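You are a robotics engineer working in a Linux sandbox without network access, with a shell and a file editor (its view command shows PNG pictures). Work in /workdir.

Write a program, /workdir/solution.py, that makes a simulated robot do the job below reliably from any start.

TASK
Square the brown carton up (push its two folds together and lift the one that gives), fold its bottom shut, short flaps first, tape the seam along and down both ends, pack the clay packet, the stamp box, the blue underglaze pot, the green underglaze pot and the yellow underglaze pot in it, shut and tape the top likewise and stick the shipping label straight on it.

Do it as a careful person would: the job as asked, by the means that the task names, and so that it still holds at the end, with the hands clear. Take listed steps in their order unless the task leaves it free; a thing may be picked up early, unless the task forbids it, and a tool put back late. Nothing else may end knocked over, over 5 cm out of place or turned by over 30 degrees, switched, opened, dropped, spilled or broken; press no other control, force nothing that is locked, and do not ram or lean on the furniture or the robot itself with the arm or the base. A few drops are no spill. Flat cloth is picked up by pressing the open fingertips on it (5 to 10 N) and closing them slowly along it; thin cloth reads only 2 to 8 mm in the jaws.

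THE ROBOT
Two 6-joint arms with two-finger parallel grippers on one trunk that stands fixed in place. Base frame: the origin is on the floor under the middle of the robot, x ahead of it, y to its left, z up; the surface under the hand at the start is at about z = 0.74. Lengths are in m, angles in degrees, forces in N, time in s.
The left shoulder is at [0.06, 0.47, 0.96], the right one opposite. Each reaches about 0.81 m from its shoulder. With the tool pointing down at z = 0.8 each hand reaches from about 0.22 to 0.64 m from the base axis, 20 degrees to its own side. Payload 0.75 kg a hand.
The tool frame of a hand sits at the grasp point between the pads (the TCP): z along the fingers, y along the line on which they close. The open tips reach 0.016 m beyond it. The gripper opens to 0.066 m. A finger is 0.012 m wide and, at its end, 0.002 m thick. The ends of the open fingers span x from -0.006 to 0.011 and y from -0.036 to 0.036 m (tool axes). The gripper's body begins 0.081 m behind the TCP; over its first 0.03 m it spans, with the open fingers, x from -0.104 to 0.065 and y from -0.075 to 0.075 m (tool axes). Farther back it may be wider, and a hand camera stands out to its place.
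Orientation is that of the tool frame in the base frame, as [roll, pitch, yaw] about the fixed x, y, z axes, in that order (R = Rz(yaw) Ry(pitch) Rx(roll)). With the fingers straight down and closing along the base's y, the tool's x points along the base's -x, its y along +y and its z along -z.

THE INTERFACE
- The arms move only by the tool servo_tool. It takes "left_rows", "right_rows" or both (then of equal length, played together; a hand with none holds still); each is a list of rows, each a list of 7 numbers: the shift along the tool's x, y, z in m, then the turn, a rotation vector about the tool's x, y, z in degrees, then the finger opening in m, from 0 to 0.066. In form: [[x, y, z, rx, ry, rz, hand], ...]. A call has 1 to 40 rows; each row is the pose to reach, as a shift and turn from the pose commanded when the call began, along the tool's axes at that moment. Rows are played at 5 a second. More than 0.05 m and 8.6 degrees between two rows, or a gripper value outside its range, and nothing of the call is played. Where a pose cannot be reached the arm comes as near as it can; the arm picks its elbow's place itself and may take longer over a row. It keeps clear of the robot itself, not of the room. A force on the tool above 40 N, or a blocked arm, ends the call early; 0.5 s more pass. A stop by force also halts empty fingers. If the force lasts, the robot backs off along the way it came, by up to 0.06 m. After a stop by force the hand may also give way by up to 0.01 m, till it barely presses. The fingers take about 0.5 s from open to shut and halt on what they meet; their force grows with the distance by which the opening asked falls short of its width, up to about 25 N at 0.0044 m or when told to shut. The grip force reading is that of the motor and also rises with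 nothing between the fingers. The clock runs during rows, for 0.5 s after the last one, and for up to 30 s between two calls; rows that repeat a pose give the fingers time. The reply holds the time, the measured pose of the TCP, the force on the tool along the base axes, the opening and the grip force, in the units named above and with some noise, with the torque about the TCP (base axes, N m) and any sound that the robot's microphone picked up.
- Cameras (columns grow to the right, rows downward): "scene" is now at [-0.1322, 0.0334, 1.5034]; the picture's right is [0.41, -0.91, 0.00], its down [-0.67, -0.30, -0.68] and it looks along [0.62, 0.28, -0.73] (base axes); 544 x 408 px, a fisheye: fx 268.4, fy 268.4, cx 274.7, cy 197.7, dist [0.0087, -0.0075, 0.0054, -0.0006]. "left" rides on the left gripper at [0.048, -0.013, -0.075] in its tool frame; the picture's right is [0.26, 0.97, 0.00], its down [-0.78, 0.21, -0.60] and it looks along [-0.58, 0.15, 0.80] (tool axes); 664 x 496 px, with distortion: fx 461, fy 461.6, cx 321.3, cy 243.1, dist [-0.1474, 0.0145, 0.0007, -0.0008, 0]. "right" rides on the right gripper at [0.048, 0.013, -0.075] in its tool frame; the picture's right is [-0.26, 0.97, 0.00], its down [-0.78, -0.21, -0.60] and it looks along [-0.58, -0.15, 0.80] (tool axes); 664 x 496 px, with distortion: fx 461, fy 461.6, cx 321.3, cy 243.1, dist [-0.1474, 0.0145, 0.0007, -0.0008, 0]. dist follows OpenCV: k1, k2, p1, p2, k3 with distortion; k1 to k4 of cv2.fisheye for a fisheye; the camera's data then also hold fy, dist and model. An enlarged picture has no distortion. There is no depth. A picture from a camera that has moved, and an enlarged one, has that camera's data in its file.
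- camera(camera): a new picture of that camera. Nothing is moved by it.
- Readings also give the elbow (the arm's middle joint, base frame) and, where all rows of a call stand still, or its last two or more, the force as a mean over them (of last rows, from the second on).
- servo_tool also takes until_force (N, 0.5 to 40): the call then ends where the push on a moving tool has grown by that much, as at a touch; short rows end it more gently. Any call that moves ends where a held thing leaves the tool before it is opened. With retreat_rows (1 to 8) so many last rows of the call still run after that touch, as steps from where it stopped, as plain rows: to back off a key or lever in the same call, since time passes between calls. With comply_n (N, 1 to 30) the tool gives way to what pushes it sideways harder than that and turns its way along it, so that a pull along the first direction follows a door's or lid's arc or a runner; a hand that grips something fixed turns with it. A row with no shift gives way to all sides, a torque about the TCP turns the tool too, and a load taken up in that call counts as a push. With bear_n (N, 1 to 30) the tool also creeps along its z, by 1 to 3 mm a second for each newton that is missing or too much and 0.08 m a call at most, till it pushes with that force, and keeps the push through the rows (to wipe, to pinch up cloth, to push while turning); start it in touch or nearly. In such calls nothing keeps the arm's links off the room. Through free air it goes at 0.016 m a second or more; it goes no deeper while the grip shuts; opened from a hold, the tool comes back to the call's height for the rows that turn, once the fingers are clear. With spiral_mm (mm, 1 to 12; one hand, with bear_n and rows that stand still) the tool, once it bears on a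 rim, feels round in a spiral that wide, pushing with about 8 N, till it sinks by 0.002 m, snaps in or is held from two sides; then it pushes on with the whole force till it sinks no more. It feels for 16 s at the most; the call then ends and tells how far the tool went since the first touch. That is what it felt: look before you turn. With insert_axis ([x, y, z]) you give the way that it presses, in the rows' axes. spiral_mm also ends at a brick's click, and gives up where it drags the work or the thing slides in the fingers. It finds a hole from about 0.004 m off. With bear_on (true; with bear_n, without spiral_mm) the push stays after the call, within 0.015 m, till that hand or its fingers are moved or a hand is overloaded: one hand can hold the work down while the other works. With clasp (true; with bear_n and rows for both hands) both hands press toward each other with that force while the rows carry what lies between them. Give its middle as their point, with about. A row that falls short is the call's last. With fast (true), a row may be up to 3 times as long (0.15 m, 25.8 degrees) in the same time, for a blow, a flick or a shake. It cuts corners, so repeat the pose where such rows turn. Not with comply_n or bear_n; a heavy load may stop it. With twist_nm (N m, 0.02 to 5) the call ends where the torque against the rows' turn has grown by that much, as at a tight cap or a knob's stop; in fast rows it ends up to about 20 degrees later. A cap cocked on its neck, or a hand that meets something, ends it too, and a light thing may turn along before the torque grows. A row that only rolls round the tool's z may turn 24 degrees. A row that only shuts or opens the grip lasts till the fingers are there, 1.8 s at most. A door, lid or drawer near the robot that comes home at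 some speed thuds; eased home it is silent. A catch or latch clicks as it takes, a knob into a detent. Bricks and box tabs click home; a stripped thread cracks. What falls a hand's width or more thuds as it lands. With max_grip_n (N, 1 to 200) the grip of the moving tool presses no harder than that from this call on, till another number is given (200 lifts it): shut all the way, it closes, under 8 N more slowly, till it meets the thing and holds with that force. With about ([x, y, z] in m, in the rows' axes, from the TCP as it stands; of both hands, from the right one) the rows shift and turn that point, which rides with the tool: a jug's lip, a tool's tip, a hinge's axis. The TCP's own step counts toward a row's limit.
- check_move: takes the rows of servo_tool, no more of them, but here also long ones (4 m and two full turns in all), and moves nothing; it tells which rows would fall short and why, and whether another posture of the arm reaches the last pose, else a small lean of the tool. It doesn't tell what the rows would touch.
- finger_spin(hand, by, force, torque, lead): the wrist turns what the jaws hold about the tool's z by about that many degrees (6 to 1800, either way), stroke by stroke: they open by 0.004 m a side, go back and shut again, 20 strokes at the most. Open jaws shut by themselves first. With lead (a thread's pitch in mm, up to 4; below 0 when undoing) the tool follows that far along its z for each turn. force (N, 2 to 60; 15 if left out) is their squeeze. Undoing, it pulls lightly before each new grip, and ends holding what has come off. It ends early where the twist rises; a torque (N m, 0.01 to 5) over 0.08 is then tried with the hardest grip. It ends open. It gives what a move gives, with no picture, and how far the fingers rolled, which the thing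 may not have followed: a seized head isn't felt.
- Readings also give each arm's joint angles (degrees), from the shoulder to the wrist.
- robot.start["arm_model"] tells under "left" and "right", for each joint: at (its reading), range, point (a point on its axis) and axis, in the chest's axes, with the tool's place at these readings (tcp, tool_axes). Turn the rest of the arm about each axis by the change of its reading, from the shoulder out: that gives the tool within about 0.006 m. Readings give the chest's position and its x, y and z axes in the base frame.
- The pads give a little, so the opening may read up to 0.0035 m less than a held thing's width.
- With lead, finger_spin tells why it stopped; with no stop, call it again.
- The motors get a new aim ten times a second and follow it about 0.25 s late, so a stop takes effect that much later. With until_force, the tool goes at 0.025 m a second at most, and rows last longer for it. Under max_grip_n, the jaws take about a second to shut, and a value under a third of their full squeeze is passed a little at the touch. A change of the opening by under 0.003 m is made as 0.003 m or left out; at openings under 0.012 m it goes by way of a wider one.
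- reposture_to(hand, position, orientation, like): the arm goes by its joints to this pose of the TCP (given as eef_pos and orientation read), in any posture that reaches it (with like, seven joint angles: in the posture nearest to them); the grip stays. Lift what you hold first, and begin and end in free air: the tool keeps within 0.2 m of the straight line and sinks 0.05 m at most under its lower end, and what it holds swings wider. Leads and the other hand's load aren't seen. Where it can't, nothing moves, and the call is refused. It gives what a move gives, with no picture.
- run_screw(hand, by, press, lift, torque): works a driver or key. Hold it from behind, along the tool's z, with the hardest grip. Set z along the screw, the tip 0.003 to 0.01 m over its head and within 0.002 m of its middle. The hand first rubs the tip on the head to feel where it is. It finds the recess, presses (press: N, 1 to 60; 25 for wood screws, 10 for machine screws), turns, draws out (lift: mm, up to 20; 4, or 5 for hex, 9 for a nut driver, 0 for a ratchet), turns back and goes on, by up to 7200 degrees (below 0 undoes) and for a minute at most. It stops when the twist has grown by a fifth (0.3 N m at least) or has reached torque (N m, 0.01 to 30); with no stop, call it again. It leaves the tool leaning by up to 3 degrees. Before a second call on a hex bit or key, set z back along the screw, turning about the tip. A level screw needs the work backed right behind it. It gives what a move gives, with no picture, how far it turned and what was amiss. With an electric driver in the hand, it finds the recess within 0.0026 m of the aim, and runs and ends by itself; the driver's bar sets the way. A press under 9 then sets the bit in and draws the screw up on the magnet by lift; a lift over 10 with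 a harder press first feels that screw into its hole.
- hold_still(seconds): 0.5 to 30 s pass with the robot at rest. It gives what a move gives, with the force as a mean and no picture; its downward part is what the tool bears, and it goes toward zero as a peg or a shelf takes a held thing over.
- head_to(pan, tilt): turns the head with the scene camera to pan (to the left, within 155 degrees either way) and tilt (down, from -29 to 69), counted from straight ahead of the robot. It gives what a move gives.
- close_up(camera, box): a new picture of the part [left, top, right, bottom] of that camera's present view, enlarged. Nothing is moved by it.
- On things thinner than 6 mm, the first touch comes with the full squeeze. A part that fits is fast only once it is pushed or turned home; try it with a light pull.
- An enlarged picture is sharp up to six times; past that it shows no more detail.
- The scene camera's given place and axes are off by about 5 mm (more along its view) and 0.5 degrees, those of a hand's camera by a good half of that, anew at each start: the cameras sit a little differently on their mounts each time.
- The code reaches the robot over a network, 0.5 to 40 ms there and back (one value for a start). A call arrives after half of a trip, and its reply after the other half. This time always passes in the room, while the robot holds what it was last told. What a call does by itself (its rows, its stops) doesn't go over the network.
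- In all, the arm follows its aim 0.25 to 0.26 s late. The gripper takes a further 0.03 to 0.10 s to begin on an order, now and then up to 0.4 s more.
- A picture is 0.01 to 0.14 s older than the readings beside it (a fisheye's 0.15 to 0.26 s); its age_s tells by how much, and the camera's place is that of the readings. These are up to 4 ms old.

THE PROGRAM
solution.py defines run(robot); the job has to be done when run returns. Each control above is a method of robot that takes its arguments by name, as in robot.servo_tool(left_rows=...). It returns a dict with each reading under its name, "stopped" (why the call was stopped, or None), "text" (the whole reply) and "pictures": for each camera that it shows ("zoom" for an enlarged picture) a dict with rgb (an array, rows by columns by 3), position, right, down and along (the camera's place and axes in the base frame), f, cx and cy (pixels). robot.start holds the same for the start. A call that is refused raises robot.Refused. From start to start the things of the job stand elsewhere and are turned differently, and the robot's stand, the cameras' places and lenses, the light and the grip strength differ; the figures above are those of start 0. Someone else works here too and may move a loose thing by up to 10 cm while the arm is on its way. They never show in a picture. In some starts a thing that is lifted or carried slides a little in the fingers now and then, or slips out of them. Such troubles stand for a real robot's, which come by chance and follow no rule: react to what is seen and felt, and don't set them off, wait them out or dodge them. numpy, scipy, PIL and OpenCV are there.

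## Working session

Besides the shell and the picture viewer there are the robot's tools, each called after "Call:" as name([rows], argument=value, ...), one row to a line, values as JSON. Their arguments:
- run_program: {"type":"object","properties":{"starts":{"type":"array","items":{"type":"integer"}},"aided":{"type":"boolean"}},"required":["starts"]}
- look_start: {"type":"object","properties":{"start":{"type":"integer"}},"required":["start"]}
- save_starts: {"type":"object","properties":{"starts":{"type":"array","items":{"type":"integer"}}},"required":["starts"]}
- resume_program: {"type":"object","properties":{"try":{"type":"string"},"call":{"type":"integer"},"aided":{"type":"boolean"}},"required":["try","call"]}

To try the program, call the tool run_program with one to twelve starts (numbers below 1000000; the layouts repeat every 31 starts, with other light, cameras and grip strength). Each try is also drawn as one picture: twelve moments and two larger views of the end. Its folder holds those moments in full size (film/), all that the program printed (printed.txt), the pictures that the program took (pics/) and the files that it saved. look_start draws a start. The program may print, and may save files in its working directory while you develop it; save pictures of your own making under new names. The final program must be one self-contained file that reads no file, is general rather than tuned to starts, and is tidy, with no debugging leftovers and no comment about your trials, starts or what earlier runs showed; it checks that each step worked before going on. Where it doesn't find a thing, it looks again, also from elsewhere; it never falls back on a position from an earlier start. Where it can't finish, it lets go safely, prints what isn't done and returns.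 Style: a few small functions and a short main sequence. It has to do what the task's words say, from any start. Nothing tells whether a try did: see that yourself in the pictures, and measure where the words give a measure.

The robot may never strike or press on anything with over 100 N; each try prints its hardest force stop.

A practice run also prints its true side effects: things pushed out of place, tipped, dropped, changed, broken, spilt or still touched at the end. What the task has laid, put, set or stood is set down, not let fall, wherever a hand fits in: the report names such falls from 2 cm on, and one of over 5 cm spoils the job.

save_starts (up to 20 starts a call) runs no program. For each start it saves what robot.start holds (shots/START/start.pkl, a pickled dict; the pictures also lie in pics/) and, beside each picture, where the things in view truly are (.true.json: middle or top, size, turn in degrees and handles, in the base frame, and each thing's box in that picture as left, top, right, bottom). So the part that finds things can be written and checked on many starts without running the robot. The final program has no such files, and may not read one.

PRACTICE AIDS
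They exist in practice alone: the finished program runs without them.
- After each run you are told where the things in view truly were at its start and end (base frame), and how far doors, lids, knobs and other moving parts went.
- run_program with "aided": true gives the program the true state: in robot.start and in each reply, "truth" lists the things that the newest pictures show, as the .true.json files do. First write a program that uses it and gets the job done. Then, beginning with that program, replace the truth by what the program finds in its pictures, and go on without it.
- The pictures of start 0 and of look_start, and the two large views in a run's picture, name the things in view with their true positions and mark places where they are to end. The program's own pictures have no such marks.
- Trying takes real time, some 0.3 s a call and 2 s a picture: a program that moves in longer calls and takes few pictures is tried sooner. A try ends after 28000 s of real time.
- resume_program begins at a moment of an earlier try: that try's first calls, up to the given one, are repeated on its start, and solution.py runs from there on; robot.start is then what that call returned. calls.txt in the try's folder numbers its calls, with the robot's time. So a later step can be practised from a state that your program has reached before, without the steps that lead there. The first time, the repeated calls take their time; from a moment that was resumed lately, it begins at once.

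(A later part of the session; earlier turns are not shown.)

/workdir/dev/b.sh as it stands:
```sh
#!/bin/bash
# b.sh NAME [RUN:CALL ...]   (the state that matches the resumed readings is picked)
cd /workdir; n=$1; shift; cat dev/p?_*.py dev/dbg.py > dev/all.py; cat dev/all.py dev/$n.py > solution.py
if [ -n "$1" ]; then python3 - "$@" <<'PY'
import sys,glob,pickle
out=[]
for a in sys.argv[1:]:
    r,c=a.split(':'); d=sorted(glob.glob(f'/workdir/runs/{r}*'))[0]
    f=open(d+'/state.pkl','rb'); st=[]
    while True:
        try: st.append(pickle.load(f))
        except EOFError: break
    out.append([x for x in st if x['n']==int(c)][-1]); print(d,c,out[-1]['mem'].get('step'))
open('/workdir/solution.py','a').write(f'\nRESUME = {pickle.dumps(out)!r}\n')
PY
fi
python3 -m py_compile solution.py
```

```bash
cd /workdir; dev/f.sh - - ; cat dev/f.sh dev/l.sh dev/t.sh; cat dev/dbg.py
```

```text
#!/bin/bash
# f.sh LAST|- [FIRST|-] [RUN:CALL ...] : build the full sequence; LAST '=' runs only the resumed step
cd /workdir; l=$1; f=$2; shift; shift; dev/b.sh full "$@"; printf "\nFIRST='%s'; LAST='%s'\n" "${f/-/}" "${l/-/}" >> solution.py
#!/bin/bash
# l.sh RUN [start ...] : logs from the line matching $F on
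r=$1; shift; for d in /workdir/runs/$r*; do s=${d##*start}; if [ $# = 0 ] || [[ " $* " == *" $s "* ]]; then echo "== ${d##*/}"; cat $d/log.txt | sed -n "/${F:-.}/,\$p" | grep -v "${V:-^   seen\|^   grip\|^   down}" | sed 's/ [a-z][bt]=-\?0\b//g; s/(the readings.*//; s/; the commanded pose.*//; s/np.float64//g' | if [ -n "$Q" ]; then cat; else sed 's/ q[-0-9,]*//g'; fi | cut -c1-${W:-200} | head -${N:-200}; tail -5 $d/printed.txt; fi; done
#!/bin/bash
# t.sh RUN... : tape logs
cd /workdir; for r in "$@"; do for d in runs/$r*; do echo == $d; grep 'pv \|heard\|## tape\|seen -\?[0-9]\|FAIL\|no IK\|stopped\|strip' $d/log.txt | sed 's/   ! [0-9]* [a-z_>]* heard:/>>/; s/ l:[-0-9,]*//; s/rip/r/g' | awk '/^>>/{printf " %s",$0; next} {printf "\n%s",$0} END{print ""}' | cut -c1-130; done; done

# ---- DEV ONLY
import builtins, json, pickle
np.set_printoptions(precision=4, suppress=True, linewidth=200)
LOG = None
RESUME = None
CHECK = 0
def log(*a):
    global LOG
    if LOG is None: LOG = open('log.txt', 'w')
    builtins.print(*a, file=LOG, flush=True)
def where():
    import traceback; return '>'.join(f.name for f in traceback.extract_stack() if 'solution' in f.filename and f.name not in('run','main','play','move','call','where','<lambda>','<genexpr>'))
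def mm(v): return ','.join(str(int(round(x * 1000))) for x in v)
def ii(v): return ','.join(str(int(round(x))) for x in v)
Arm.__str__ = lambda s: f"{s.side[0].upper()} p{mm(s.p)} e{mm(s.p-s.goal.p)} r{ii(rotvec(s.R@s.goal.R.T))} f{ii(s.force)} w{s.width*1000:.0f} q{ii(s.q)} |"
_Robot = Robot
class Robot(_Robot):
    tag = bench = None
    def snap(s, cam='scene'): return s.call('camera', camera=cam)['pictures'][cam]
    def __init__(s, api):
        s.n = 0; s.last = api.start; s.quiet = False; s.mem = {}; s.heard = []
        if RESUME:
            s.api = api; r0 = api.start if 'left_eef_pos' in api.start else api.hold_still(seconds=.5); st = min(pickle.loads(RESUME), key=lambda st: sum(norm(st[k]['p'] - r0[k + '_eef_pos']) for k in ('left', 'right'))); s.n = st['n'] + (r0 is not api.start); s.mem = st['mem']
            s.left, s.right = Arm.__new__(Arm), Arm.__new__(Arm); s.arms = (s.left, s.right)
            for a, k in zip(s.arms, ('left', 'right')): a.hold(0, ZERO, ZERO); a.__dict__.update(st[k]); a.goal = Way(*a.goal); a.goal_q = a.q
            s.scene = dict(st['scene'], rgb=np.zeros((408, 544, 3), np.uint8)); s.correction = st.get('correction', (ZERO, np.eye(3), np.ones(3, np.float32)))
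            if st.get('bench'):
                s.bench = Bench.__new__(Bench); s.bench.__dict__.update(dict(tube=None, box=None)); s.bench.__dict__.update({k: ({'tube': Tube, 'box': Box}.get(k, Place)(*v) if isinstance(v, tuple) else {n: Place(*p) for n, p in v.items()} if isinstance(v, dict) else v) for k, v in st['bench'].items()}, bot=s)
        else: super().__init__(api)
        s.sf = open('state.pkl', 'wb'); s.tf = open('truth.pkl', 'wb')
    def save(s):
        st = dict(n=s.n, mem=s.mem, scene={k: v for k, v in (s.scene or {}).items() if k != 'rgb'}, correction=s.correction, bench=s.bench and {k: (tuple(v) if isinstance(v, tuple) else {n: tuple(p) for n, p in v.items()} if isinstance(v, dict) else v) for k, v in s.bench.__dict__.items() if k != 'bot'}, **{a.side: dict(a.__dict__, goal=tuple(a.goal)) for a in s.arms})
        pickle.dump(st, s.sf); s.sf.flush()
    def call(s, name, **kw):
        if name == 'servo_tool' and CHECK:
            t = s.api.check_move(**{k: v for k, v in kw.items() if k.endswith('rows')})['text']
            if 'short' in t.replace('no row falls short','') or CHECK>1: log('   ? ', s.n + 1, where(), t[:400].replace('\n',' '))
        s.save(); s.n += 1
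        r = s.last = super().call(name, **kw)
        if name in ('camera', 'close_up'):
            for k, p in r['pictures'].items(): pickle.dump(dict(n=s.n, cam=k, tag=s.tag, truth=r.get('truth'), pic=dict(p, rgb=cv2.imencode('.png', p['rgb'])[1]), correction=s.correction, arms=[(a.p, a.R, a.width, a.q) for a in s.arms]), s.tf); s.tf.flush()
        if name == 'servo_tool':
            extra = [l for l in r['text'].split('\n') if l and not l.startswith(('t:', 'left', 'right', 'chest', 'head', 'stops so far', 'truth'))]
            if extra: log('   !', s.n, where(), *[e[:300] for e in extra])
        return r
    def play(s, steps, options):
        for a in steps[0]:
            q = a.goal_q
            for i, st in enumerate(steps):
                q2 = a.solve(st[a].p, st[a].R, q)
                if q2 is None: log('   ! no IK', s.n + 1, a.side, i, mm(st[a].p), 'd', round(norm(st[a].p - st[a].R @ Z * HAND - a.shoulder), 3), where()); break
                if np.abs(q2 - q).max() > 40: log('   ! jump', s.n + 1, a.side, i, ii(q), ii(q2))
                q = q2
        ok = super().play(steps, options)
        if not s.quiet or ok: log(s.n, *steps[0])
        return ok
    def truth(s):
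        t = s.last.get('truth') or []
        return {x['name']: x for x in t}
    def angles(s):
        T = s.truth()
        log('   T', ' '.join(sorted(''.join(w[0] for w in k.split()[2:4]) + '=' + str(round(t['now'])) for k, t in T.items() if 'now' in t)), *[(mm(t.get('centre', t.get('top'))), t.get('yaw'), t.get('tilt')) for k, t in T.items() if k in ('brown carton', 'brown carton inside')])
    def st(s, box, k=''):
        T = s.truth(); B = lambda p: mm([(np.array(p) - box.top) @ a for a in (box.t, box.s, Z)])
        log(k, *[n[0] + ':' + B(T['brown carton ' + n + ' wall']['centre']) for n in ('left', 'right') if 'brown carton ' + n + ' wall' in T], *[a.side[0].upper() + B(a.tip()) + ' e' + mm(a.p - a.goal.p) for a in s.arms],
            ' '.join(sorted(''.join(w[0] for w in k.split()[2:4]) + '=' + str(round(t['now'])) for k, t in T.items() if 'now' in t and 'back wall' not in k and 'right wall' not in k)))
    def gun(s):
        t = s.truth().get('red tape gun'); log('   G', t and {k: v for k, v in t.items() if k in ('centre', 'yaw', 'tilt', 'handles', 'foot_top_z')})
    def parts(s, word='carton'):
        for k, t in s.truth().items():
            if word in k: log('   P', k, *[t[x] for x in ('centre', 'top', 'size', 'yaw', 'tilt', 'now', 'foot_top_z') if x in t])
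def rep(b,box,k=''):
    R=b.right; g=b.truth().get('red tape gun'); T=b.truth()
    ang=' '.join(sorted(''.join(w[0] for w in n.split()[2:4])+'='+str(round(t['now'])) for n,t in T.items() if 'now' in t and 'back wall' not in n and 'right wall' not in n))
    B=lambda p:mm([(np.array(p)-box.top)@a for a in(box.t,box.s,Z)])
    if not g: return log(k,'no gun',ang)
    h=np.array(g['handles'][0]); d=unit(np.array(g['centre'])-h); G0=R.R@GUN_GRIP.R.T; gz=unit(np.cross(d,G0[:,1])); gx=cos(11)*d-sin(11)*np.cross(gz,d); gy=np.cross(gz,gx)
    e=d@R.R; log(k,'pv',round(54-np.degrees(np.arctan2(e[0],e[2]))),round(np.degrees(np.arcsin(e[1]))+11),'true',B(h+gx*.235+gy*ROLLER[1]),'be',round(np.degrees(np.arctan2(-gx[2],-gx@box.t))),'ln',round(np.degrees(np.arcsin(gx@box.s))),'f',ii([R.force@a for a in(box.t,box.s,Z)]),*[n[0]+':'+B(T['brown carton '+n+' wall']['centre']) for n in('left',) if 'brown carton '+n+' wall' in T],*[x for x in ang.split() if 5<int(x[3:])<87])
def loadpic(f):
    p = json.load(open(f[:-4] + '.json')); p['rgb'] = cv2.imread(f)[..., ::-1].copy()
    for k in ('position', 'right', 'down', 'along'): p[k] = np.array(p[k])
    return p
def run(api):
    b = Robot(api)
    try: main(b)
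    except Failure as e:
        import traceback; log('FAILURE', e, [(f.name, f.lineno) for f in traceback.extract_tb(e.__traceback__)][1:])
    finally: b.save()
def true_goods(b):
    b.snap(); out={}
    for k,t in b.truth().items():
        n=k.replace(' underglaze','')
        if n in GOODS: out[n]=Place(np.array(t['centre']),t['yaw'] if 'pot' not in n else 90)
    return out
def true_box(b,z=None,near=110):
    b.snap(); T=b.truth(); C=lambda n:T.get('brown carton'+n) and np.array(T['brown carton'+n]['centre'])
    f,k,l,r=C(''),C(' back wall'),C(' left wall'),C(' right wall')
    if f is not None and k is not None: c=(f+k)/2; az=azimuth(f-k)+90
    elif l is not None and r is not None: c=(l+r)/2; az=azimuth(l-r)
    else: log('   no walls',[n for n in T if 'carton' in n]); return Box(*b.mem['box'])
    box=box_at(level(c,z or c[2]+.052),near+wrap(az-near,180)); b.mem['box']=tuple(box); log('   box',mm(box.top),round(azimuth(box.t),1),'c',mm(c),*([round(azimuth(l-r)%180,1)] if l is not None and r is not None else [])); return box
def true_roller(b,box):
    b.snap(); R=b.right; g=b.truth().get('red tape gun')
    h=np.array(g['handles'][0]); d=unit(np.array(g['centre'])-h); G0=R.R@GUN_GRIP.R.T; gz=unit(np.cross(d,G0[:,1])); gx=cos(11)*d-sin(11)*np.cross(gz,d); gy=np.cross(gz,gx)
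    return (h+gx*.235+gy*ROLLER[1]-box.top)@np.column_stack([box.t,box.s,Z])

def _tube(b):
    T=b.truth(); t=T.get('brown carton'); a=[(x['now'] if 'back' not in k else 180-x['now']) for k,x in T.items() if k.endswith('wall') and 'now' in x]
    return t and a and Tube(level(t['centre'],TABLE),t['yaw'],a[0])
def _box(T,guess):
    C=lambda n:T.get('brown carton'+n) and np.array(T['brown carton'+n]['centre']); y=(T.get('brown carton') or T.get('brown carton inside') or {}).get('yaw')
    a=[(x['now'] if 'back' not in k else 180-x['now']) for k,x in T.items() if k.endswith('wall') and 'now' in x]
    if y is None or not a: return None
    up=1 if guess.top[2]>.9 else -1; u=heading(y); n=heading(y+90*up); v=heading(y+a[0]*up)
    cs=[c+d for c,d in((C(''),v*.075+n*.00175),(C(' back wall'),-v*.075-n*.00175),(C(' left wall'),u*.1117),(C(' right wall'),-u*.1117)) if c is not None]
    A=lambda v,near:v*np.sign(v@near)
    return Box(level(np.mean(cs,axis=0),guess.top[2]),A(u,guess.t),A(v,guess.s))
def see_tube(s,*a,f=Bench.see_tube):
    b=s.bot; b.tag=('tube',tuple(s.tube))
    try: x=f(s,*a)
    finally: b.tag=None
    t=_tube(b); log(b.n,'tube',mm(x.p),ii(x[1:]),*(['err',mm((x.p-t.p)[:2]),ii([x.yaw-t.yaw,x.angle-t.angle])] if t else [])); return x
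def see_box(s,long,short,*a,f=Bench.see_box,**k):
    b=s.bot; L=np.broadcast_to(long,2); b.tag=('box',tuple(s.box._replace(flaps=(L[0],short,L[1],short))))
    try: x=f(s,long,short,*a,**k)
    finally: b.tag=None
    t=_box(b.truth(),x); log(b.n,'box',mm(x.top),round(azimuth(x.t)),'skew',round(skew(x)),*(['err',mm((x.top-t.top)[:2]),ii([azimuth(x.t)-azimuth(t.t),skew(x)-skew(t)])] if t else []),ii(x.flaps),flapstr(b)); return x
def flapstr(b): return ' '.join(sorted(''.join(w[0] for w in k.split()[2:4])+'='+str(round(t['now'])) for k,t in b.truth().items() if 'now' in t and 'wall' not in k and abs(t['now'])>2))
Bench.see_tube=see_tube; Bench.see_box=see_box
def far_view(b,box):
    R=b.right; w=R.touch(box.top-box.t*.21+Z*.02,frame(sloped(box.t,80),x=-box.t),OPEN,ZERO)
    b.swing({R:R.touch(w.p+Z*.09,w.R,OPEN,ZERO)}); b.fly({R:w}); b.snap('right'); b.rest(*b.arms); b.zoom(box.top-Z*.04,.17)
def lab(b):
    t=b.truth().get('shipping label'); L=b.left
    log('   L',t and (mm(t['centre']),t['yaw'],t.get('tilt'),t.get('foot_top_z'),'tool',mm((np.array(t['centre'])-L.tip())@L.R)),'tip',mm(L.tip()),'e',mm(L.p-L.goal.p),'w',round(L.width*1e4))
```

Call:
run_program(starts=[2,7,12,21,0], aided=true)

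```text
start 2: the program ran to its end; ended at 224 s after 132 calls; force stops 0; side effects: none; picture: runs/106_start2/film.png
truly, at the start (base frame, m): brown carton middle [0.48, -0.156, 0.742], turned -82.0 degrees; clay packet middle [0.501, 0.221, 0.759], turned 177.0 degrees; brown carton inside top [0.431, -0.163, 0.818], turned -82.0 degrees; stamp box middle [0.509, 0.056, 0.756], turned -89.0 degrees; blue underglaze pot middle [0.349, 0.126, 0.763], turned -142.0 degrees; green underglaze pot middle [0.418, 0.014, 0.763], turned -58.0 degrees; yellow underglaze pot middle [0.426, 0.182, 0.763], turned 85.0 degrees; shipping label middle [0.616, 0.2, 0.815], turned -93.0 degrees; brown carton left bottom flap middle [0.387, -0.134, 0.748], turned to 0.0 degrees (shut 90.0, open 0.0); brown carton front bottom flap middle [0.388, -0.169, 0.742], turned to 0.0 degrees (shut 90.0, open 0.0); brown carton back bottom flap middle [0.408, -0.317, 0.751], turned to 0.0 degrees (shut 90.0, open 0.0); brown carton left wall middle [0.476, -0.121, 0.748], turned to 2.0 degrees (shut 90.0, open 0.0); brown carton back wall middle [0.501, -0.304, 0.751], turned to 178.0 degrees (shut 90.0, open 0.0); brown carton left top flap middle [0.565, -0.109, 0.748], turned to 0.0 degrees (shut 90.0, open 0.0); brown carton front top flap middle [0.573, -0.143, 0.742], turned to 0.0 degrees (shut 90.0, open 0.0); brown carton back top flap middle [0.594, -0.292, 0.751], turned to 0.0 degrees (shut 90.0, open 0.0)
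truly, at the end (base frame, m): brown carton middle [0.375, -0.055, 0.742], turned -79.0 degrees; clay packet middle [0.391, 0.45, 0.759], turned -92.0 degrees; brown carton inside top [0.326, -0.065, 0.818], turned -79.0 degrees; stamp box middle [0.372, 0.369, 0.756], turned -93.0 degrees; blue underglaze pot middle [0.321, 0.532, 0.76], turned -102.0 degrees; green underglaze pot middle [0.466, 0.451, 0.763], turned -57.0 degrees; yellow underglaze pot middle [0.367, 0.539, 0.763], turned 86.0 degrees; shipping label middle [0.616, 0.2, 0.815], turned -93.0 degrees; brown carton back wall middle [0.405, -0.202, 0.751], turned to 178.0 degrees (shut 90.0, open 0.0); brown carton back top flap middle [0.497, -0.183, 0.751], turned to 0.0 degrees (shut 90.0, open 0.0); brown carton left wall middle [0.368, -0.021, 0.748], turned to 2.0 degrees (shut 90.0, open 0.0); brown carton front top flap middle [0.467, -0.036, 0.742], turned to 0.1 degrees (shut 90.0, open 0.0); brown carton back bottom flap middle [0.313, -0.221, 0.751], turned to 0.0 degrees (shut 90.0, open 0.0); brown carton left top flap middle [0.456, -0.003, 0.748], turned to 0.0 degrees (shut 90.0, open 0.0); brown carton front bottom flap middle [0.283, -0.074, 0.742], turned to 0.1 degrees (shut 90.0, open 0.0); brown carton left bottom flap middle [0.28, -0.038, 0.748], turned to 0.0 degrees (shut 90.0, open 0.0)
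truly, parts that move: brown carton left bottom flap turns from 90 (shut) to 0 (open) degrees: 0 at the start, 0 to 0 on the way, 0 at the end; brown carton front bottom flap turns from 90 (shut) to 0 (open) degrees: 0 at the start, 0 to 0.1 on the way, 0.1 at the end; brown carton back bottom flap turns from 90 (shut) to 0 (open) degrees: 0 at the start, 0 to 0 on the way, 0 at the end; brown carton left wall turns from 90 (shut) to 0 (open) degrees: 2 at the start, 2 to 2 on the way, 2 at the end; brown carton back wall turns from 90 (shut) to 0 (open) degrees: 178 at the start, 178 to 178 on the way, 178 at the end; brown carton left top flap turns from 90 (shut) to 0 (open) degrees: 0 at the start, 0 to 0 on the way, 0 at the end; brown carton front top flap turns from 90 (shut) to 0 (open) degrees: 0 at the start, 0 to 0.1 on the way, 0.1 at the end; brown carton back top flap turns from 90 (shut) to 0 (open) degrees: 0 at the start, 0 to 0 on the way, 0 at the end

start 7: the program ran to its end; ended at 176 s after 102 calls; force stops 0; side effects: none; picture: runs/106_start7/film.png
truly, at the start (base frame, m): brown carton middle [0.389, -0.075, 0.742], turned -76.0 degrees; clay packet middle [0.453, 0.282, 0.759], turned 64.0 degrees; brown carton inside top [0.341, -0.086, 0.818], turned -76.0 degrees; stamp box middle [0.468, 0.152, 0.756], turned 127.0 degrees; blue underglaze pot middle [0.366, 0.25, 0.763], turned 90.0 degrees; green underglaze pot middle [0.338, 0.158, 0.763], turned 139.0 degrees; yellow underglaze pot middle [0.325, 0.318, 0.763], turned -26.0 degrees; shipping label middle [0.59, 0.271, 0.815], turned -68.0 degrees; brown carton left bottom flap middle [0.294, -0.061, 0.748], turned to 0.0 degrees (shut 90.0,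 open 0.0); brown carton left wall middle [0.381, -0.04, 0.748], turned to 2.0 degrees (shut 90.0, open 0.0); brown carton front bottom flap middle [0.298, -0.097, 0.742], turned to 0.0 degrees (shut 90.0, open 0.0); brown carton left top flap middle [0.468, -0.019, 0.748], turned to 0.0 degrees (shut 90.0, open 0.0); brown carton back wall middle [0.424, -0.22, 0.751], turned to 178.0 degrees (shut 90.0, open 0.0); brown carton back bottom flap middle [0.333, -0.242, 0.751], turned to 0.0 degrees (shut 90.0, open 0.0); brown carton front top flap middle [0.48, -0.053, 0.742], turned to 0.0 degrees (shut 90.0, open 0.0); brown carton back top flap middle [0.515, -0.198, 0.751], turned to 0.0 degrees (shut 90.0, open 0.0)
truly, at the end (base frame, m): brown carton middle [0.357, 0.002, 0.742], turned -80.0 degrees; clay packet middle [0.272, 0.451, 0.759], turned 88.0 degrees; brown carton inside top [0.308, -0.006, 0.818], turned -80.0 degrees; stamp box middle [0.375, 0.449, 0.756], turned 88.0 degrees; blue underglaze pot middle [0.333, 0.538, 0.763], turned 90.0 degrees; green underglaze pot middle [0.394, 0.539, 0.763], turned 139.0 degrees; yellow underglaze pot middle [0.274, 0.54, 0.763], turned -27.0 degrees; shipping label middle [0.59, 0.271, 0.815], turned -68.0 degrees; brown carton back wall middle [0.381, -0.146, 0.751], turned to 178.0 degrees (shut 90.0, open 0.0); brown carton back top flap middle [0.474, -0.13, 0.751], turned to 0.0 degrees (shut 90.0, open 0.0); brown carton left wall middle [0.351, 0.036, 0.748], turned to 2.0 degrees (shut 90.0, open 0.0); brown carton front top flap middle [0.449, 0.017, 0.742], turned to 0.1 degrees (shut 90.0, open 0.0); brown carton back bottom flap middle [0.289, -0.162, 0.751], turned to 0.0 degrees (shut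 90.0, open 0.0); brown carton left top flap middle [0.439, 0.051, 0.748], turned to 0.0 degrees (shut 90.0, open 0.0); brown carton front bottom flap middle [0.264, -0.014, 0.742], turned to 0.2 degrees (shut 90.0, open 0.0); brown carton left bottom flap middle [0.262, 0.022, 0.748], turned to 0.0 degrees (shut 90.0, open 0.0)
truly, parts that move: brown carton left bottom flap turns from 90 (shut) to 0 (open) degrees: 0 at the start, 0 to 0 on the way, 0 at the end; brown carton left wall turns from 90 (shut) to 0 (open) degrees: 2 at the start, 2 to 2 on the way, 2 at the end; brown carton front bottom flap turns from 90 (shut) to 0 (open) degrees: 0 at the start, 0 to 0.2 on the way, 0.2 at the end; brown carton left top flap turns from 90 (shut) to 0 (open) degrees: 0 at the start, 0 to 0 on the way, 0 at the end; brown carton back wall turns from 90 (shut) to 0 (open) degrees: 178 at the start, 178 to 178 on the way, 178 at the end; brown carton back bottom flap turns from 90 (shut) to 0 (open) degrees: 0 at the start, 0 to 0 on the way, 0 at the end; brown carton front top flap turns from 90 (shut) to 0 (open) degrees: 0 at the start, 0 to 0.1 on the way, 0.1 at the end; brown carton back top flap turns from 90 (shut) to 0 (open) degrees: 0 at the start, 0 to 0 on the way, 0 at the end

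start 12: the program ran to its end; ended at 223 s after 126 calls; force stops 0; side effects: none; picture: runs/106_start12/film.png
truly, at the start (base frame, m): brown carton middle [0.484, -0.243, 0.742], turned -64.0 degrees; clay packet middle [0.481, 0.167, 0.759], turned 13.0 degrees; brown carton inside top [0.439, -0.265, 0.818], turned -64.0 degrees; stamp box middle [0.433, 0.038, 0.756], turned 73.0 degrees; blue underglaze pot middle [0.4, 0.151, 0.763], turned 177.0 degrees; green underglaze pot middle [0.613, 0.151, 0.763], turned 28.0 degrees; yellow underglaze pot middle [0.489, -0.061, 0.763], turned -2.0 degrees; shipping label middle [0.582, 0.003, 0.815], turned -91.0 degrees; brown carton left bottom flap middle [0.388, -0.251, 0.748], turned to 0.0 degrees (shut 90.0, open 0.0); brown carton front bottom flap middle [0.4, -0.284, 0.742], turned to 0.0 degrees (shut 90.0, open 0.0); brown carton left wall middle [0.469, -0.211, 0.748], turned to 2.0 degrees (shut 90.0, open 0.0); brown carton back bottom flap middle [0.465, -0.419, 0.751], turned to 0.0 degrees (shut 90.0, open 0.0); brown carton back wall middle [0.549, -0.378, 0.751], turned to 178.0 degrees (shut 90.0, open 0.0); brown carton left top flap middle [0.55, -0.172, 0.748], turned to 0.0 degrees (shut 90.0, open 0.0); brown carton front top flap middle [0.568, -0.202, 0.742], turned to 0.0 degrees (shut 90.0, open 0.0); label feeder middle [0.608, 0.002, 0.777], turned -91.0 degrees
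truly, at the end (base frame, m): brown carton middle [0.364, -0.056, 0.742], turned -82.0 degrees; clay packet middle [0.358, 0.542, 0.759], turned 96.0 degrees; brown carton inside top [0.315, -0.063, 0.818], turned -82.0 degrees; stamp box middle [0.455, 0.542, 0.756], turned 96.0 degrees; blue underglaze pot middle [0.273, 0.543, 0.763], turned 133.0 degrees; green underglaze pot middle [0.434, 0.365, 0.763], turned 30.0 degrees; yellow underglaze pot middle [0.274, 0.451, 0.763], turned -2.0 degrees; shipping label middle [0.582, 0.003, 0.815], turned -91.0 degrees; brown carton back wall middle [0.386, -0.204, 0.751], turned to 178.0 degrees (shut 90.0, open 0.0); brown carton back top flap middle [0.479, -0.191, 0.751], turned to 0.0 degrees (shut 90.0, open 0.0); brown carton front top flap middle [0.457, -0.043, 0.742], turned to 0.1 degrees (shut 90.0, open 0.0); brown carton left wall middle [0.359, -0.021, 0.748], turned to 2.0 degrees (shut 90.0, open 0.0); brown carton left top flap middle [0.448, -0.008, 0.748], turned to 0.0 degrees (shut 90.0, open 0.0); brown carton back bottom flap middle [0.293, -0.218, 0.751], turned to 0.0 degrees (shut 90.0, open 0.0); brown carton front bottom flap middle [0.272, -0.069, 0.742], turned to 0.1 degrees (shut 90.0, open 0.0); brown carton left bottom flap middle [0.27, -0.034, 0.748], turned to 0.0 degrees (shut 90.0, open 0.0)
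truly, parts that move: brown carton left bottom flap turns from 90 (shut) to 0 (open) degrees: 0 at the start, 0 to 0 on the way, 0 at the end; brown carton front bottom flap turns from 90 (shut) to 0 (open) degrees: 0 at the start, 0 to 0.1 on the way, 0.1 at the end; brown carton left wall turns from 90 (shut) to 0 (open) degrees: 2 at the start, 2 to 2 on the way, 2 at the end; brown carton back bottom flap turns from 90 (shut) to 0 (open) degrees: 0 at the start, 0 to 0 on the way, 0 at the end; brown carton back wall turns from 90 (shut) to 0 (open) degrees: 178 at the start, 178 to 178 on the way, 178 at the end; brown carton left top flap turns from 90 (shut) to 0 (open) degrees: 0 at the start, 0 to 0 on the way, 0 at the end; brown carton front top flap turns from 90 (shut) to 0 (open) degrees: 0 at the start, 0 to 0.1 on the way, 0.1 at the end; brown carton back top flap turns from 90 (shut) to 0 (open) degrees: 0 at the start, 0 to 0 on the way, 0 at the end

start 21: the program ran to its end; ended at 1109 s after 524 calls; force stops 3, the hardest at 40 N; side effects: none; picture: runs/106_start21/film.png
truly, at the start (base frame, m): brown carton middle [0.469, -0.26, 0.742], turned -88.0 degrees; clay packet middle [0.362, 0.066, 0.759], turned 47.0 degrees; brown carton inside top [0.419, -0.262, 0.818], turned -88.0 degrees; stamp box middle [0.623, -0.131, 0.756], turned 47.0 degrees; blue underglaze pot middle [0.469, -0.029, 0.763], turned -80.0 degrees; green underglaze pot middle [0.464, 0.092, 0.763], turned -90.0 degrees; yellow underglaze pot middle [0.319, -0.051, 0.763], turned 22.0 degrees; shipping label middle [0.553, 0.03, 0.815], turned -86.0 degrees; brown carton back wall middle [0.474, -0.41, 0.751], turned to 178.0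 degrees (shut 90.0, open 0.0); brown carton back bottom flap middle [0.381, -0.414, 0.751], turned to 0.0 degrees (shut 90.0, open 0.0); brown carton back top flap middle [0.568, -0.407, 0.751], turned to 0.0 degrees (shut 90.0, open 0.0); brown carton left wall middle [0.467, -0.225, 0.748], turned to 2.0 degrees (shut 90.0, open 0.0); brown carton front bottom flap middle [0.375, -0.264, 0.742], turned to 0.0 degrees (shut 90.0, open 0.0); brown carton left bottom flap middle [0.377, -0.229, 0.748], turned to 0.0 degrees (shut 90.0, open 0.0); brown carton front top flap middle [0.562, -0.257, 0.742], turned to 0.0 degrees (shut 90.0, open 0.0); brown carton left top flap middle [0.557, -0.222, 0.748], turned to 0.0 degrees (shut 90.0, open 0.0)
truly, at the end (base frame, m): brown carton middle [0.428, -0.047, 0.797], turned -39.0 degrees; green underglaze pot middle [0.386, -0.105, 0.766], turned -39.0 degrees; shipping label middle [0.399, -0.081, 0.855], turned -127.0 degrees; red wedge middle [0.425, 0.586, 0.797], turned -90.0 degrees; middle mould piece middle [0.441, 0.462, 0.779], turned -94.0 degrees; middle mould piece middle [0.5, 0.379, 0.779], turned -85.0 degrees; slip funnel middle [0.425, 0.637, 0.769], turned -90.0 degrees; pressure block middle [0.545, 0.465, 0.775], turned -86.0 degrees; slip funnel middle [0.425, 0.683, 0.769], turned -90.0 degrees; brown carton back top flap middle [0.359, -0.14, 0.853], turned to 90.3 degrees (shut 90.0, open 0.0); brown carton back wall middle [0.335, -0.17, 0.797], turned to 92.4 degrees (shut 90.0, open 0.0); brown carton right top flap middle [0.438, -0.156, 0.846], turned to 94.0 degrees (shut 90.0, open 0.0); funnel stand middle [0.425, 0.683, 0.751], turned -90.0 degrees; red tape gun middle [0.491, -0.647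, 0.769], turned -9.0 degrees; slip funnel middle [0.425, 0.729, 0.769], turned -90.0 degrees; brown carton right wall middle [0.468, -0.179, 0.797], turned to 87.6 degrees (shut 90.0, open 0.0)
truly, parts that move: brown carton back wall turns from 90 (shut) to 0 (open) degrees: 178 at the start, 45 to 178 on the way, 92.4 at the end; brown carton back bottom flap turns from 90 (shut) to 0 (open) degrees: 0 at the start, -35 to 90.5 on the way, 90 at the end; brown carton back top flap turns from 90 (shut) to 0 (open) degrees: 0 at the start, -31.8 to 90.4 on the way, 90.3 at the end; brown carton left wall turns from 90 (shut) to 0 (open) degrees: 2 at the start, 2 to 135 on the way, 87.6 at the end; brown carton front bottom flap turns from 90 (shut) to 0 (open) degrees: 0 at the start, -32.1 to 90.4 on the way, 90 at the end; brown carton left bottom flap turns from 90 (shut) to 0 (open) degrees: 0 at the start, -2.9 to 150.9 on the way, 89.7 at the end; brown carton front top flap turns from 90 (shut) to 0 (open) degrees: 0 at the start, -117.2 to 90.4 on the way, 90.3 at the end; brown carton left top flap turns from 90 (shut) to 0 (open) degrees: 0 at the start, -85 to 146.5 on the way, 90 at the end

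start 0: the program ran to its end; ended at 1076 s after 518 calls; force stops 0; side effects: none; picture: runs/106_start0/film.png
truly, at the start (base frame, m): brown carton middle [0.505, -0.124, 0.742], turned -101.0 degrees; clay packet middle [0.501, 0.228, 0.759], turned 25.0 degrees; brown carton inside top [0.457, -0.115, 0.818], turned -101.0 degrees; stamp box middle [0.595, 0.136, 0.756], turned 179.0 degrees; blue underglaze pot middle [0.381, 0.132, 0.763], turned 164.0 degrees; green underglaze pot middle [0.59, 0.282, 0.763], turned 2.0 degrees; yellow underglaze pot middle [0.491, 0.107, 0.763], turned -40.0 degrees; shipping label middle [0.692, 0.205, 0.815], turned -115.0 degrees; brown carton left bottom flap middle [0.424, -0.073, 0.748], turned to 0.0 degrees (shut 90.0, open 0.0); brown carton front bottom flap middle [0.413, -0.107, 0.742], turned to 0.0 degrees (shut 90.0, open 0.0); brown carton back bottom flap middle [0.386, -0.254, 0.751], turned to 0.0 degrees (shut 90.0, open 0.0); brown carton left wall middle [0.512, -0.09, 0.748], turned to 2.0 degrees (shut 90.0, open 0.0); brown carton back wall middle [0.478, -0.272, 0.751], turned to 178.0 degrees (shut 90.0, open 0.0); label feeder middle [0.716, 0.194, 0.777], turned -115.0 degrees; middle mould piece middle [0.6, 0.529, 0.779], turned -85.0 degrees; brown carton left top flap middle [0.6, -0.106, 0.748], turned to 0.0 degrees (shut 90.0, open 0.0)
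truly, at the end (base frame, m): brown carton middle [0.483, -0.035, 0.797], turned -42.0 degrees; green underglaze pot middle [0.435, -0.085, 0.766], turned 52.0 degrees; shipping label middle [0.437, -0.083, 0.855], turned -144.0 degrees; middle mould piece middle [0.535, 0.614, 0.779], turned -98.0 degrees; brown carton back top flap middle [0.41, -0.124, 0.853], turned to 90.2 degrees (shut 90.0, open 0.0); brown carton back wall middle [0.384, -0.152, 0.797], turned to 92.4 degrees (shut 90.0, open 0.0); middle mould piece middle [0.6, 0.529, 0.779], turned -85.0 degrees; brown carton right top flap middle [0.487, -0.144, 0.846], turned to 94.3 degrees (shut 90.0, open 0.0)
truly, parts that move: brown carton left bottom flap turns from 90 (shut) to 0 (open) degrees: 0 at the start, -2.2 to 149.8 on the way, 89.7 at the end; brown carton front bottom flap turns from 90 (shut) to 0 (open) degrees: 0 at the start, -30 to 90.3 on the way, 90 at the end; brown carton back bottom flap turns from 90 (shut) to 0 (open) degrees: 0 at the start, -34.7 to 90.4 on the way, 90 at the end; brown carton left wall turns from 90 (shut) to 0 (open) degrees: 2 at the start, 2 to 135 on the way, 87.6 at the end; brown carton back wall turns from 90 (shut) to 0 (open) degrees: 178 at the start, 45 to 178 on the way, 92.4 at the end; brown carton left top flap turns from 90 (shut) to 0 (open) degrees: 0 at the start, -84.2 to 146.6 on the way, 90 at the end; brown carton front top flap turns from 90 (shut) to 0 (open) degrees: 0 at the start, -110.3 to 90.4 on the way, 90.3 at the end; brown carton right bottom flap turns from 90 (shut) to 0 (open) degrees: -0 at the start, -2.9 to 157.2 on the way, 89.7 at the end
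```

```bash
cd /workdir; cat dev/p5_items.py dev/p6_label.py
```

```text
# ---------------------------------------------------------------- the goods

CARRY_HEIGHT, PARKED = TABLE + 0.14, 0.345

# The way of each just over the carton's floor (along the seam, across it); it pushes the one before to the end wall.
# The flat goods lie at the ends, so that the short flaps have room to fold in.
PACKING = {'stamp box': [(-0.042, 0.016)], 'clay packet': [(0.028, 0.016), (-0.028, 0.016), (0.05, 0.016)],
           'yellow pot': [(-0.018, 0.016), (0.034, 0.016), (0.025, 0.049)],
           'blue pot': [(-0.024, 0.008), (-0.036, 0.016), (-0.026, 0.045)], 'green pot': [(0, 0)]}

# Points on the outside of the open hand (tool axes): the fingers, the rail and the two cameras.
HAND_POINTS = np.array([(x, y * side, z) for side in (1, -1) for x, y, z in (
    (0, 0.036, 0.016), (0, 0.046, -0.012), (0, 0.056, -0.04), (0.02, 0.075, -0.07), (-0.02, 0.075, -0.07), (0.065, 0.025, -0.063), (-0.104, 0.025, -0.096))])

# How a hand takes one of the goods: its closing line turned from the good's width, its lean about that line, and its roll.
Grasp = namedtuple('Grasp', 'arm twist lean roll')


def grasp_way(grasp, name, place, grip=None):
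    toward = azimuth(place.p - grasp.arm.shoulder)
    closing = heading(toward + 90 + wrap(place.yaw + grasp.twist - toward - 90, 180))
    R = rot(closing, grasp.lean) @ rot(np.cross(Z, closing), grasp.roll) @ frame(-Z, closing)
    return Way(level(place.p, TABLE + GOODS[name].grasp), R, grip)


def within_reach(arm, way):
    return arm.reaches(way) and arm.reaches(way._replace(p=level(way.p, CARRY_HEIGHT)))


def choose_grasp(bench, name, arms):
    """The most upright grasp that is within reach and keeps clear of the neighbours."""
    place, blocks, pot = bench.goods[name], bench.blocks(name), name.endswith('pot')

    def awkwardness(g):
        return abs(g.lean) + 3 * abs(g.roll) + (0 if pot else 1.5 * abs(g.twist)) + 35 * arms.index(g.arm)

    options = product(arms, range(-90, 90, 15) if pot else range(-16, 17, 8), range(-40, 41, 5), [0] if pot else range(-16, 17, 4))
    best, lowest = None, np.inf
    for grasp in sorted(map(Grasp._make, options), key=awkwardness):
        if awkwardness(grasp) > lowest:
            break
        way = grasp_way(grasp, name, place)
        if within_reach(grasp.arm, way):
            cost = awkwardness(grasp) + 3000 * max(0, 0.012 - clearance(way.p + HAND_POINTS @ way.R.T, blocks)) + 2 * abs(way.R[0, 1])
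            if cost < lowest:
                best, lowest = grasp, cost
    if best is None:
        raise Failure(f'the {name} is out of reach')
    return best


def travel(bot, arm, way, height):
    """Up to that height, and on it to over way."""
    if arm.goal.p[2] < height - 0.005:
        bot.fly({arm: arm.touch(level(arm.goal.p, height) + arm.goal.R @ Z * TIP, arm.goal.R)})
    bot.swing({arm: way._replace(p=level(way.p, height))})


def holds(arm, name):
    return -0.008 < arm.width - GOODS[name].width < 0.005


def try_pick(bot, bench, name, grasp, height):
    """Look at the good from close by, take it and lift it."""
    arm, kind, place = grasp.arm, GOODS[name], bench.goods[name]
    way = grasp_way(grasp, name, place, OPEN)
    travel(bot, arm, way, height)
    bot.fly({arm: Way(way.p - way.R @ vec(-0.012, 0, 0.04) + Z * abs(way.R[2, 0]) * 0.03)})
    seen = fit_good(bot.picture(arm), name, [place], 0.02, 10)
    log('   seen', name, grasp[1:], seen and (mm(seen.p - place.p), round(seen.yaw - place.yaw), round(seen.score, 2)))
    if not seen:
        return False
    way = Way(level(seen.p, way.p[2]), rot(Z, seen.yaw - place.yaw) @ way.R)
    bot.fly({arm: way._replace(p=way.p - way.R @ Z * 0.04)}, 0.1)
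    if not bot.move({arm: way}, 0.06) or norm(arm.p - way.p) > 0.009:
        log('   off', arm)
        return False
    bot.move({arm: [Way(grip=0)] * 6}, max_grip_n=18)
    log('   grip', name, arm.width)
    if not holds(arm, name):
        return False
    arm.hold(kind.weight, ZERO, ZERO)
    drawn = way.p - way.R @ Z * 0.04
    return bot.move({arm: [Way(drawn), Way(level(drawn, height))]}, 0.12) and holds(arm, name)


def let_go(bot, arm, opening, height):
    arm.hold(0, ZERO, ZERO)
    bot.move({arm: [Way(grip=opening)] * 3}, max_grip_n=200)
    bot.fly({arm: arm.touch(level(arm.goal.p, height) + arm.goal.R @ Z * TIP, arm.goal.R, None, ZERO)}, 0.12)


def pick(bot, bench, name, arms, height):
    for _ in range(4):
        grasp = choose_grasp(bench, name, arms)
        if try_pick(bot, bench, name, grasp, height):
            return grasp
        let_go(bot, grasp.arm, OPEN, height)
        bot.rest(grasp.arm)
        bench.see_good(name)
    raise Failure(f'the {name} cannot be picked up')


def set_down(bot, arm, name, point, height):
    for _ in range(3):
        if bot.move({arm: Way(point - Z * 0.002)}, 0.04, until_force=14) or arm.p[2] < point[2] + 0.013:
            break
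    log('   down', arm)
    let_go(bot, arm, GOODS[name].width + 0.008, height)


def look_for_dropped(bot, bench, name):
    for arm in bot.arms:
        if arm.weight:
            bench.goods[name] = Place(level(arm.p, TABLE), azimuth(arm.R[:, 1]))
            let_go(bot, arm, OPEN, max(arm.p[2], TOP_UP + 0.12))
            bot.rest(arm)
    bench.see_good(name)


def parking_spots(bench):
    """Along the near edge, to the left of where the carton will be handled."""
    for y in (0.54, 0.45, 0.36):
        near = max(0.275, bench.near + (0.035 if y < bench.left + 0.04 else -0.08))
        far = bench.near + (0.25 if y < bench.left + 0.12 else 0.19 if y < bench.left + 0.2 else 0.13)
        yield from (vec(x, y, TABLE) for x in np.arange(near, far, 0.01))


def handover_spots(bench):
    """Beside the flat carton, the nearest to the left arm first."""
    spots = [vec(x, y, TABLE) for x in np.arange(bench.near + 0.05, 0.56, 0.02) for y in np.arange(-0.14, 0.16, 0.02)]
    flat = Block(bench.flat.p, bench.flat.yaw, 0.38, 0.26, 0.01)
    return sorted((p for p in spots if clearance(p, [flat]) > 0.05), key=lambda p: norm(p - bench.bot.left.shoulder))


def choose_spot(bench, name, grasp, held):
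    """A free spot, and the waypoint that stands the good on it."""
    arm, kind, blocks = grasp.arm, GOODS[name], bench.blocks(name)
    room = np.array([(x * 0.053, y * (kind.length / 2 + 0.015), 0.01) for x, y in product(np.linspace(-1, 1, 7), repeat=2)])
    upright = rot(held[:, 1] * (1, 1, 0), grasp.lean) @ frame(-Z, held[:, 1])
    parking = product((90, -90, 0, 180), parking_spots(bench)) if arm.sign > 0 else []
    nearer = ((azimuth(held[:, 1]) + turn, spot) for spot in handover_spots(bench) for turn in (0, 20, -20, 40, -40))
    for yaw, spot in chain(parking, nearer):
        way = Way(level(spot, TABLE + kind.grasp), rot(Z, yaw - azimuth(held[:, 1])) @ upright)
        if within_reach(arm, way) and clearance(spot + room @ rot(Z, -yaw), blocks) > 0:
            return Place(spot, yaw), way
    raise Failure(f'there is no room for the {name}')


def shift(bot, bench, name):
    """Carry one of the goods to a parking spot, or with the right hand to where the left one reaches it."""
    grasp = pick(bot, bench, name, bot.arms, CARRY_HEIGHT)
    arm = grasp.arm
    place, way = choose_spot(bench, name, grasp, arm.goal.R)
    travel(bot, arm, way, CARRY_HEIGHT)
    bot.fly({arm: Way(way.p + Z * 0.02)}, 0.1)
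    set_down(bot, arm, name, way.p, CARRY_HEIGHT)
    bench.goods[name] = place
    if place.p[1] < PARKED:
        bot.rest(arm)
        bench.see_good(name)


def clear_the_table(bot, bench):
    """Stand the goods aside, the nearest to the left arm first."""
    for _ in range(12):
        waiting = [name for name, place in bench.goods.items() if place.p[1] < PARKED]
        if not waiting:
            return
        name = min(waiting, key=lambda name: norm(bench.goods[name].p - bot.left.shoulder))
        try:
            shift(bot, bench, name)
        except Dropped:
            look_for_dropped(bot, bench, name)
    raise Failure('the goods cannot be stood aside')


def pack(bot, bench, name, box):
    left, height = bot.left, box.top[2] + 0.12
    bench.see_good(name)
    pick(bot, bench, name, [left], height)
    path = [level(box.top + box.t * t + box.s * s, TABLE + 0.01 + GOODS[name].grasp) for t, s in PACKING[name]]
    travel(bot, left, Way(path[0], frame(-Z, x=-box.s)), height)
    bot.fly({left: Way(path[0] + Z * 0.07)}, 0.12)
    bot.move({left: [Way(point + Z * 0.02) for point in path]}, 0.05)
    log('   in', left)
    set_down(bot, left, name, path[-1], height)
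    del bench.goods[name]


def pack_all(bot, bench):
    """The left hand packs, while the right one holds the carton by a flap."""
    for name in [name for name in PACKING for _ in range(3)]:
        try:
            if name in bench.goods:
                pack(bot, bench, name, bench.see_box(LAID_OUT, -50, free=()))
        except Dropped:
            look_for_dropped(bot, bench, name)
    if bench.goods:
        raise Failure('the goods keep slipping')
    let_go_of_short_flaps(bot, [bot.right], bench.box, 50)


# ---------------------------------------------------------------- the label

# In the label's axes, whose x points away from the hand: where it is pinched, and its corner as it hangs from the fingertips.
PINCH, HELD_CORNER = vec(-0.043, 0, 0), vec(-0.012, -0.038, 0.007)
# How far beside the seam its middle belongs.
LABEL_OFFSET = 0.028
# By so many degrees the hanging label's near edge looks turned, as its corner sags.
CORNER_DROOP = 6
# The joint angles near which the left hand lies level.
LEVEL_POSTURE = vec(30, 40, 100, -30, -35, -50)


def at_label(point, yaw, grip=None):
    """The left fingertips at point, on the near end of a label that points along yaw."""
    return at_tip(point, rot(Z, yaw) @ rot(Y, 31) @ frame(heading(-42), x=heading(48)), grip)


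def take_label(bot, label):
    left, point, back = bot.left, level(label.p, LABEL_LEVEL) + rot(Z, label.yaw) @ PINCH, -heading(label.yaw - 42)
    bot.swing({left: at_label(point + back * 0.04 + Z * 0.13, label.yaw, 0.03)}, near=LEVEL_POSTURE)
    bot.fly({left: at_label(point + back * 0.04 + Z * 0.008, label.yaw)}, 0.1)
    bot.move({left: [at_label(point + Z * 0.002, label.yaw)] + [Way(grip=grip) for grip in (0.02, 0.012, 0, 0, 0, 0)]}, 0.04)
    bot.zoom(point, .1); lab(bot)
    bot.move({left: [at_label(point + Z * up - heading(label.yaw) * back, label.yaw) for up, back in ((0.04, 0.01), (0.15, 0.03))]}, 0.05)
    lab(bot)


def aim_label(bot, middle, yaw):
    """Hold the label over middle. The place and the yaw to aim at, so that it really is there; None if the hand is empty."""
    aim = Place(middle, yaw)
    for _ in range(2):
        hover = rot(Z, yaw) @ vec(-0.01, 0, 0.1)
        bot.swing({bot.left: at_label(aim.p + hover, aim.yaw)}, 0.1, LEVEL_POSTURE)
        bot.call('hold_still', seconds=1)
        corner = middle + hover + rot(Z, yaw) @ HELD_CORNER
        seen = find_held_label(bot.zoom(corner, 0.1), corner, yaw)
        lab(bot); log('   label', seen and (mm((seen.p - corner) @ rot(Z, yaw)), round(seen.yaw - yaw, 1), round(seen.score, 2)))
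        if not seen:
            return None
        across, twist = heading(yaw + 90), seen.yaw - yaw + CORNER_DROOP
        aim = Place(aim.p - across * (across @ (seen.p - corner)), aim.yaw - twist * (abs(twist) > 9))
    return aim


def lay_label(bot, box, middle, aim):
    """Let the free end touch first, draw the held end back and down, and leave the label under the right hand's fingers."""
    left, right = bot.arms

    def held(along, up, grip=None):
        return at_label(aim.p + box.t * along + Z * up, aim.yaw, grip)

    def dab(along, up=0.0):
        return right.touch(middle + box.t * along + Z * up, frame(sloped(box.t, 70), y=box.s), 0.042, -Z * 7 * (up == 0))

    bot.move({left: [held(0.012, 0.065), held(0.028, 0.045), held(0.04, 0.022), held(0.046, 0.008)]}, 0.03)
    bot.zoom(middle, .13); lab(bot)
    bot.swing({right: dab(-0.02, 0.08)})
    bot.fly({right: dab(-0.02, 0.02)})
    bot.move({right: [dab(-0.02, 0.001), dab(-0.02)]}, 0.04)
    bot.move({left: [held(0.046, 0.012, 0.014)] * 3})
    bot.move({left: held(0.08, 0.014)}, 0.03)
    bot.fly({left: held(0.11, 0.12)})
    bot.zoom(middle, .13); lab(bot)
    last = -0.02
    for along in (0.002, 0.024, 0.046, -0.044):
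        bot.move({right: [dab(last, 0.001), dab(last, 0.018), dab(along, 0.018), dab(along, 0.001), dab(along), dab(along)]}, 0.05)
        last = along
    bot.move({right: [dab(last, 0.001), dab(last, 0.06)]})


def stick_label(bot, bench):
    """Lay the label lengthwise on the far half of the top, as the instruction sheet shows it."""
    for _ in range(4):
        box = bench.see_box(90, 90)
        middle, yaw = box.top + Z * BOARD + box.s * LABEL_OFFSET, azimuth(-box.t)
        take_label(bot, bench.see_label())
        aim = aim_label(bot, middle, yaw)
        if aim:
            lay_label(bot, box, middle, aim)
            return check_label(bot, bench.see_box(90, 90))
    raise Failure('the label cannot be picked up')


def check_label(bot, box):
    guess = Place(box.top + box.s * LABEL_OFFSET, azimuth(-box.t))
    shape = outline(oblong(0.114, 0.076, box.top[2] + BOARD), 10)
    label = bot.find('label on the carton', lambda picture: best_fit(paper(picture), shape, 'white', [guess], 0.04, 25, 0.55), box.top, 0.16)
    lab(bot); log('   stuck', mm((label.p - box.top) @ np.column_stack([box.t, box.s])), round(label.yaw - guess.yaw, 1), round(label.score, 2))
    if abs(label.yaw - guess.yaw) > 10:
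        raise Failure('the label is not straight')
```

```bash
cd /workdir; python3 dev/s.py 106; F='## open' N=40 dev/l.sh 106 2 7 12
```

```text
106_start0 #clear:8 off L p596,136,782 e4,0,11 r0,0,1 f-22,13,12 w63 |; #open:78 f f t36 t91 #stand:111 #bring:118 bb #spread:127 b #short:133 b #long:141 bb g [r False r 0.012] b #flip:230 b (0.003) #flare:239 bbbb #pack:285 bb !310 pick>try_pick l the held thing left the to; bb !343 pack>set_down l the force on the tool chan; !344 pack>set_down l the force on the tool chan; bb #back:378 bb #short2:390 b #long2:399 bb g [r False r 0.01] b #label:487 bb stuck 5,11 -11.3 0.8; FAILURE the label is not straight [main, 1907, stick_label, 1751, check_label, 1761]; 
106_start12 #clear:8 !26 shift>set_down l the force on the tool chan; !38 shift>set_down l the force on the tool chan; !89 shift>set_down l the force on the tool chan; #open:91 f f f f f FAILURE the flat carton cannot be slid into place [main, 1907, open_carton, 956, bring_flat_in, 879]; 
106_start2 #clear:8 !17 shift>fly l the held thing left the to; !95 shift>set_down l the force on the tool chan; #open:97 f f f f f FAILURE the flat carton cannot be slid into place [main, 1907, open_carton, 956, bring_flat_in, 879]; 
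106_start21 #clear:8 !54 shift>set_down l the force on the tool chan; !no IK 61 right 3 626,-123,771 d 0.594 clear_the_table>shif; !no IK 62 right 0 626,-123,771 d 0.594 clear_the_table>shif; !66 shift>set_down r the force on the tool chan; #open:83 f f !97 open_carton>lift_fold r the force on the tool pass; t-1 f f !116 open_carton>lift_fold r the force on the tool pass; t30 t91 #stand:135 #bring:142 bb #spread:151 b #short:157 b #long:165 bb g [r False r 0.007] b #flip:252 b (-0.011) !260 turn_over r the force on the tool pass; #flare:261 bbbb #pack:307 bbbbb #back:384 bb #short2:396 b #long2:405 bb g [r False r , r 0.007] b #label:493 bb stuck 5,32 2.7 0.8; 
106_start7 #clear:7 !53 shift>set_down l the force on the tool chan; #open:67 f f f f f FAILURE the flat carton cannot be slid into place [main, 1907, open_carton, 956, bring_flat_in, 879]; 
== 106_start12
## open 91
94 flat 143,-181,0 -64
101 flat 1,-3,0 -81
108 flat 1,-3,0 -81
115 flat -1,-3,0 -81
122 flat 0,-3,0 -81
FAILURE the flat carton cannot be slid into place [('main', 1907), ('open_carton', 956), ('bring_flat_in', 879)]
== 106_start2
## open 97
100 flat 110,-101,0 -81
107 flat 10,-1,0 -77
114 flat 8,-3,0 -77
121 flat 8,-3,0 -77
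128 flat 9,-2,0 -77
FAILURE the flat carton cannot be slid into place [('main', 1907), ('open_carton', 956), ('bring_flat_in', 879)]
== 106_start7
## open 67
70 flat 43,-76,0 -75
77 flat 10,1,0 -81
84 flat 5,-1,0 -79
91 flat 9,-4,0 -81
98 flat 5,-1,0 -79
FAILURE the flat carton cannot be slid into place [('main', 1907), ('open_carton', 956), ('bring_flat_in', 879)]
```

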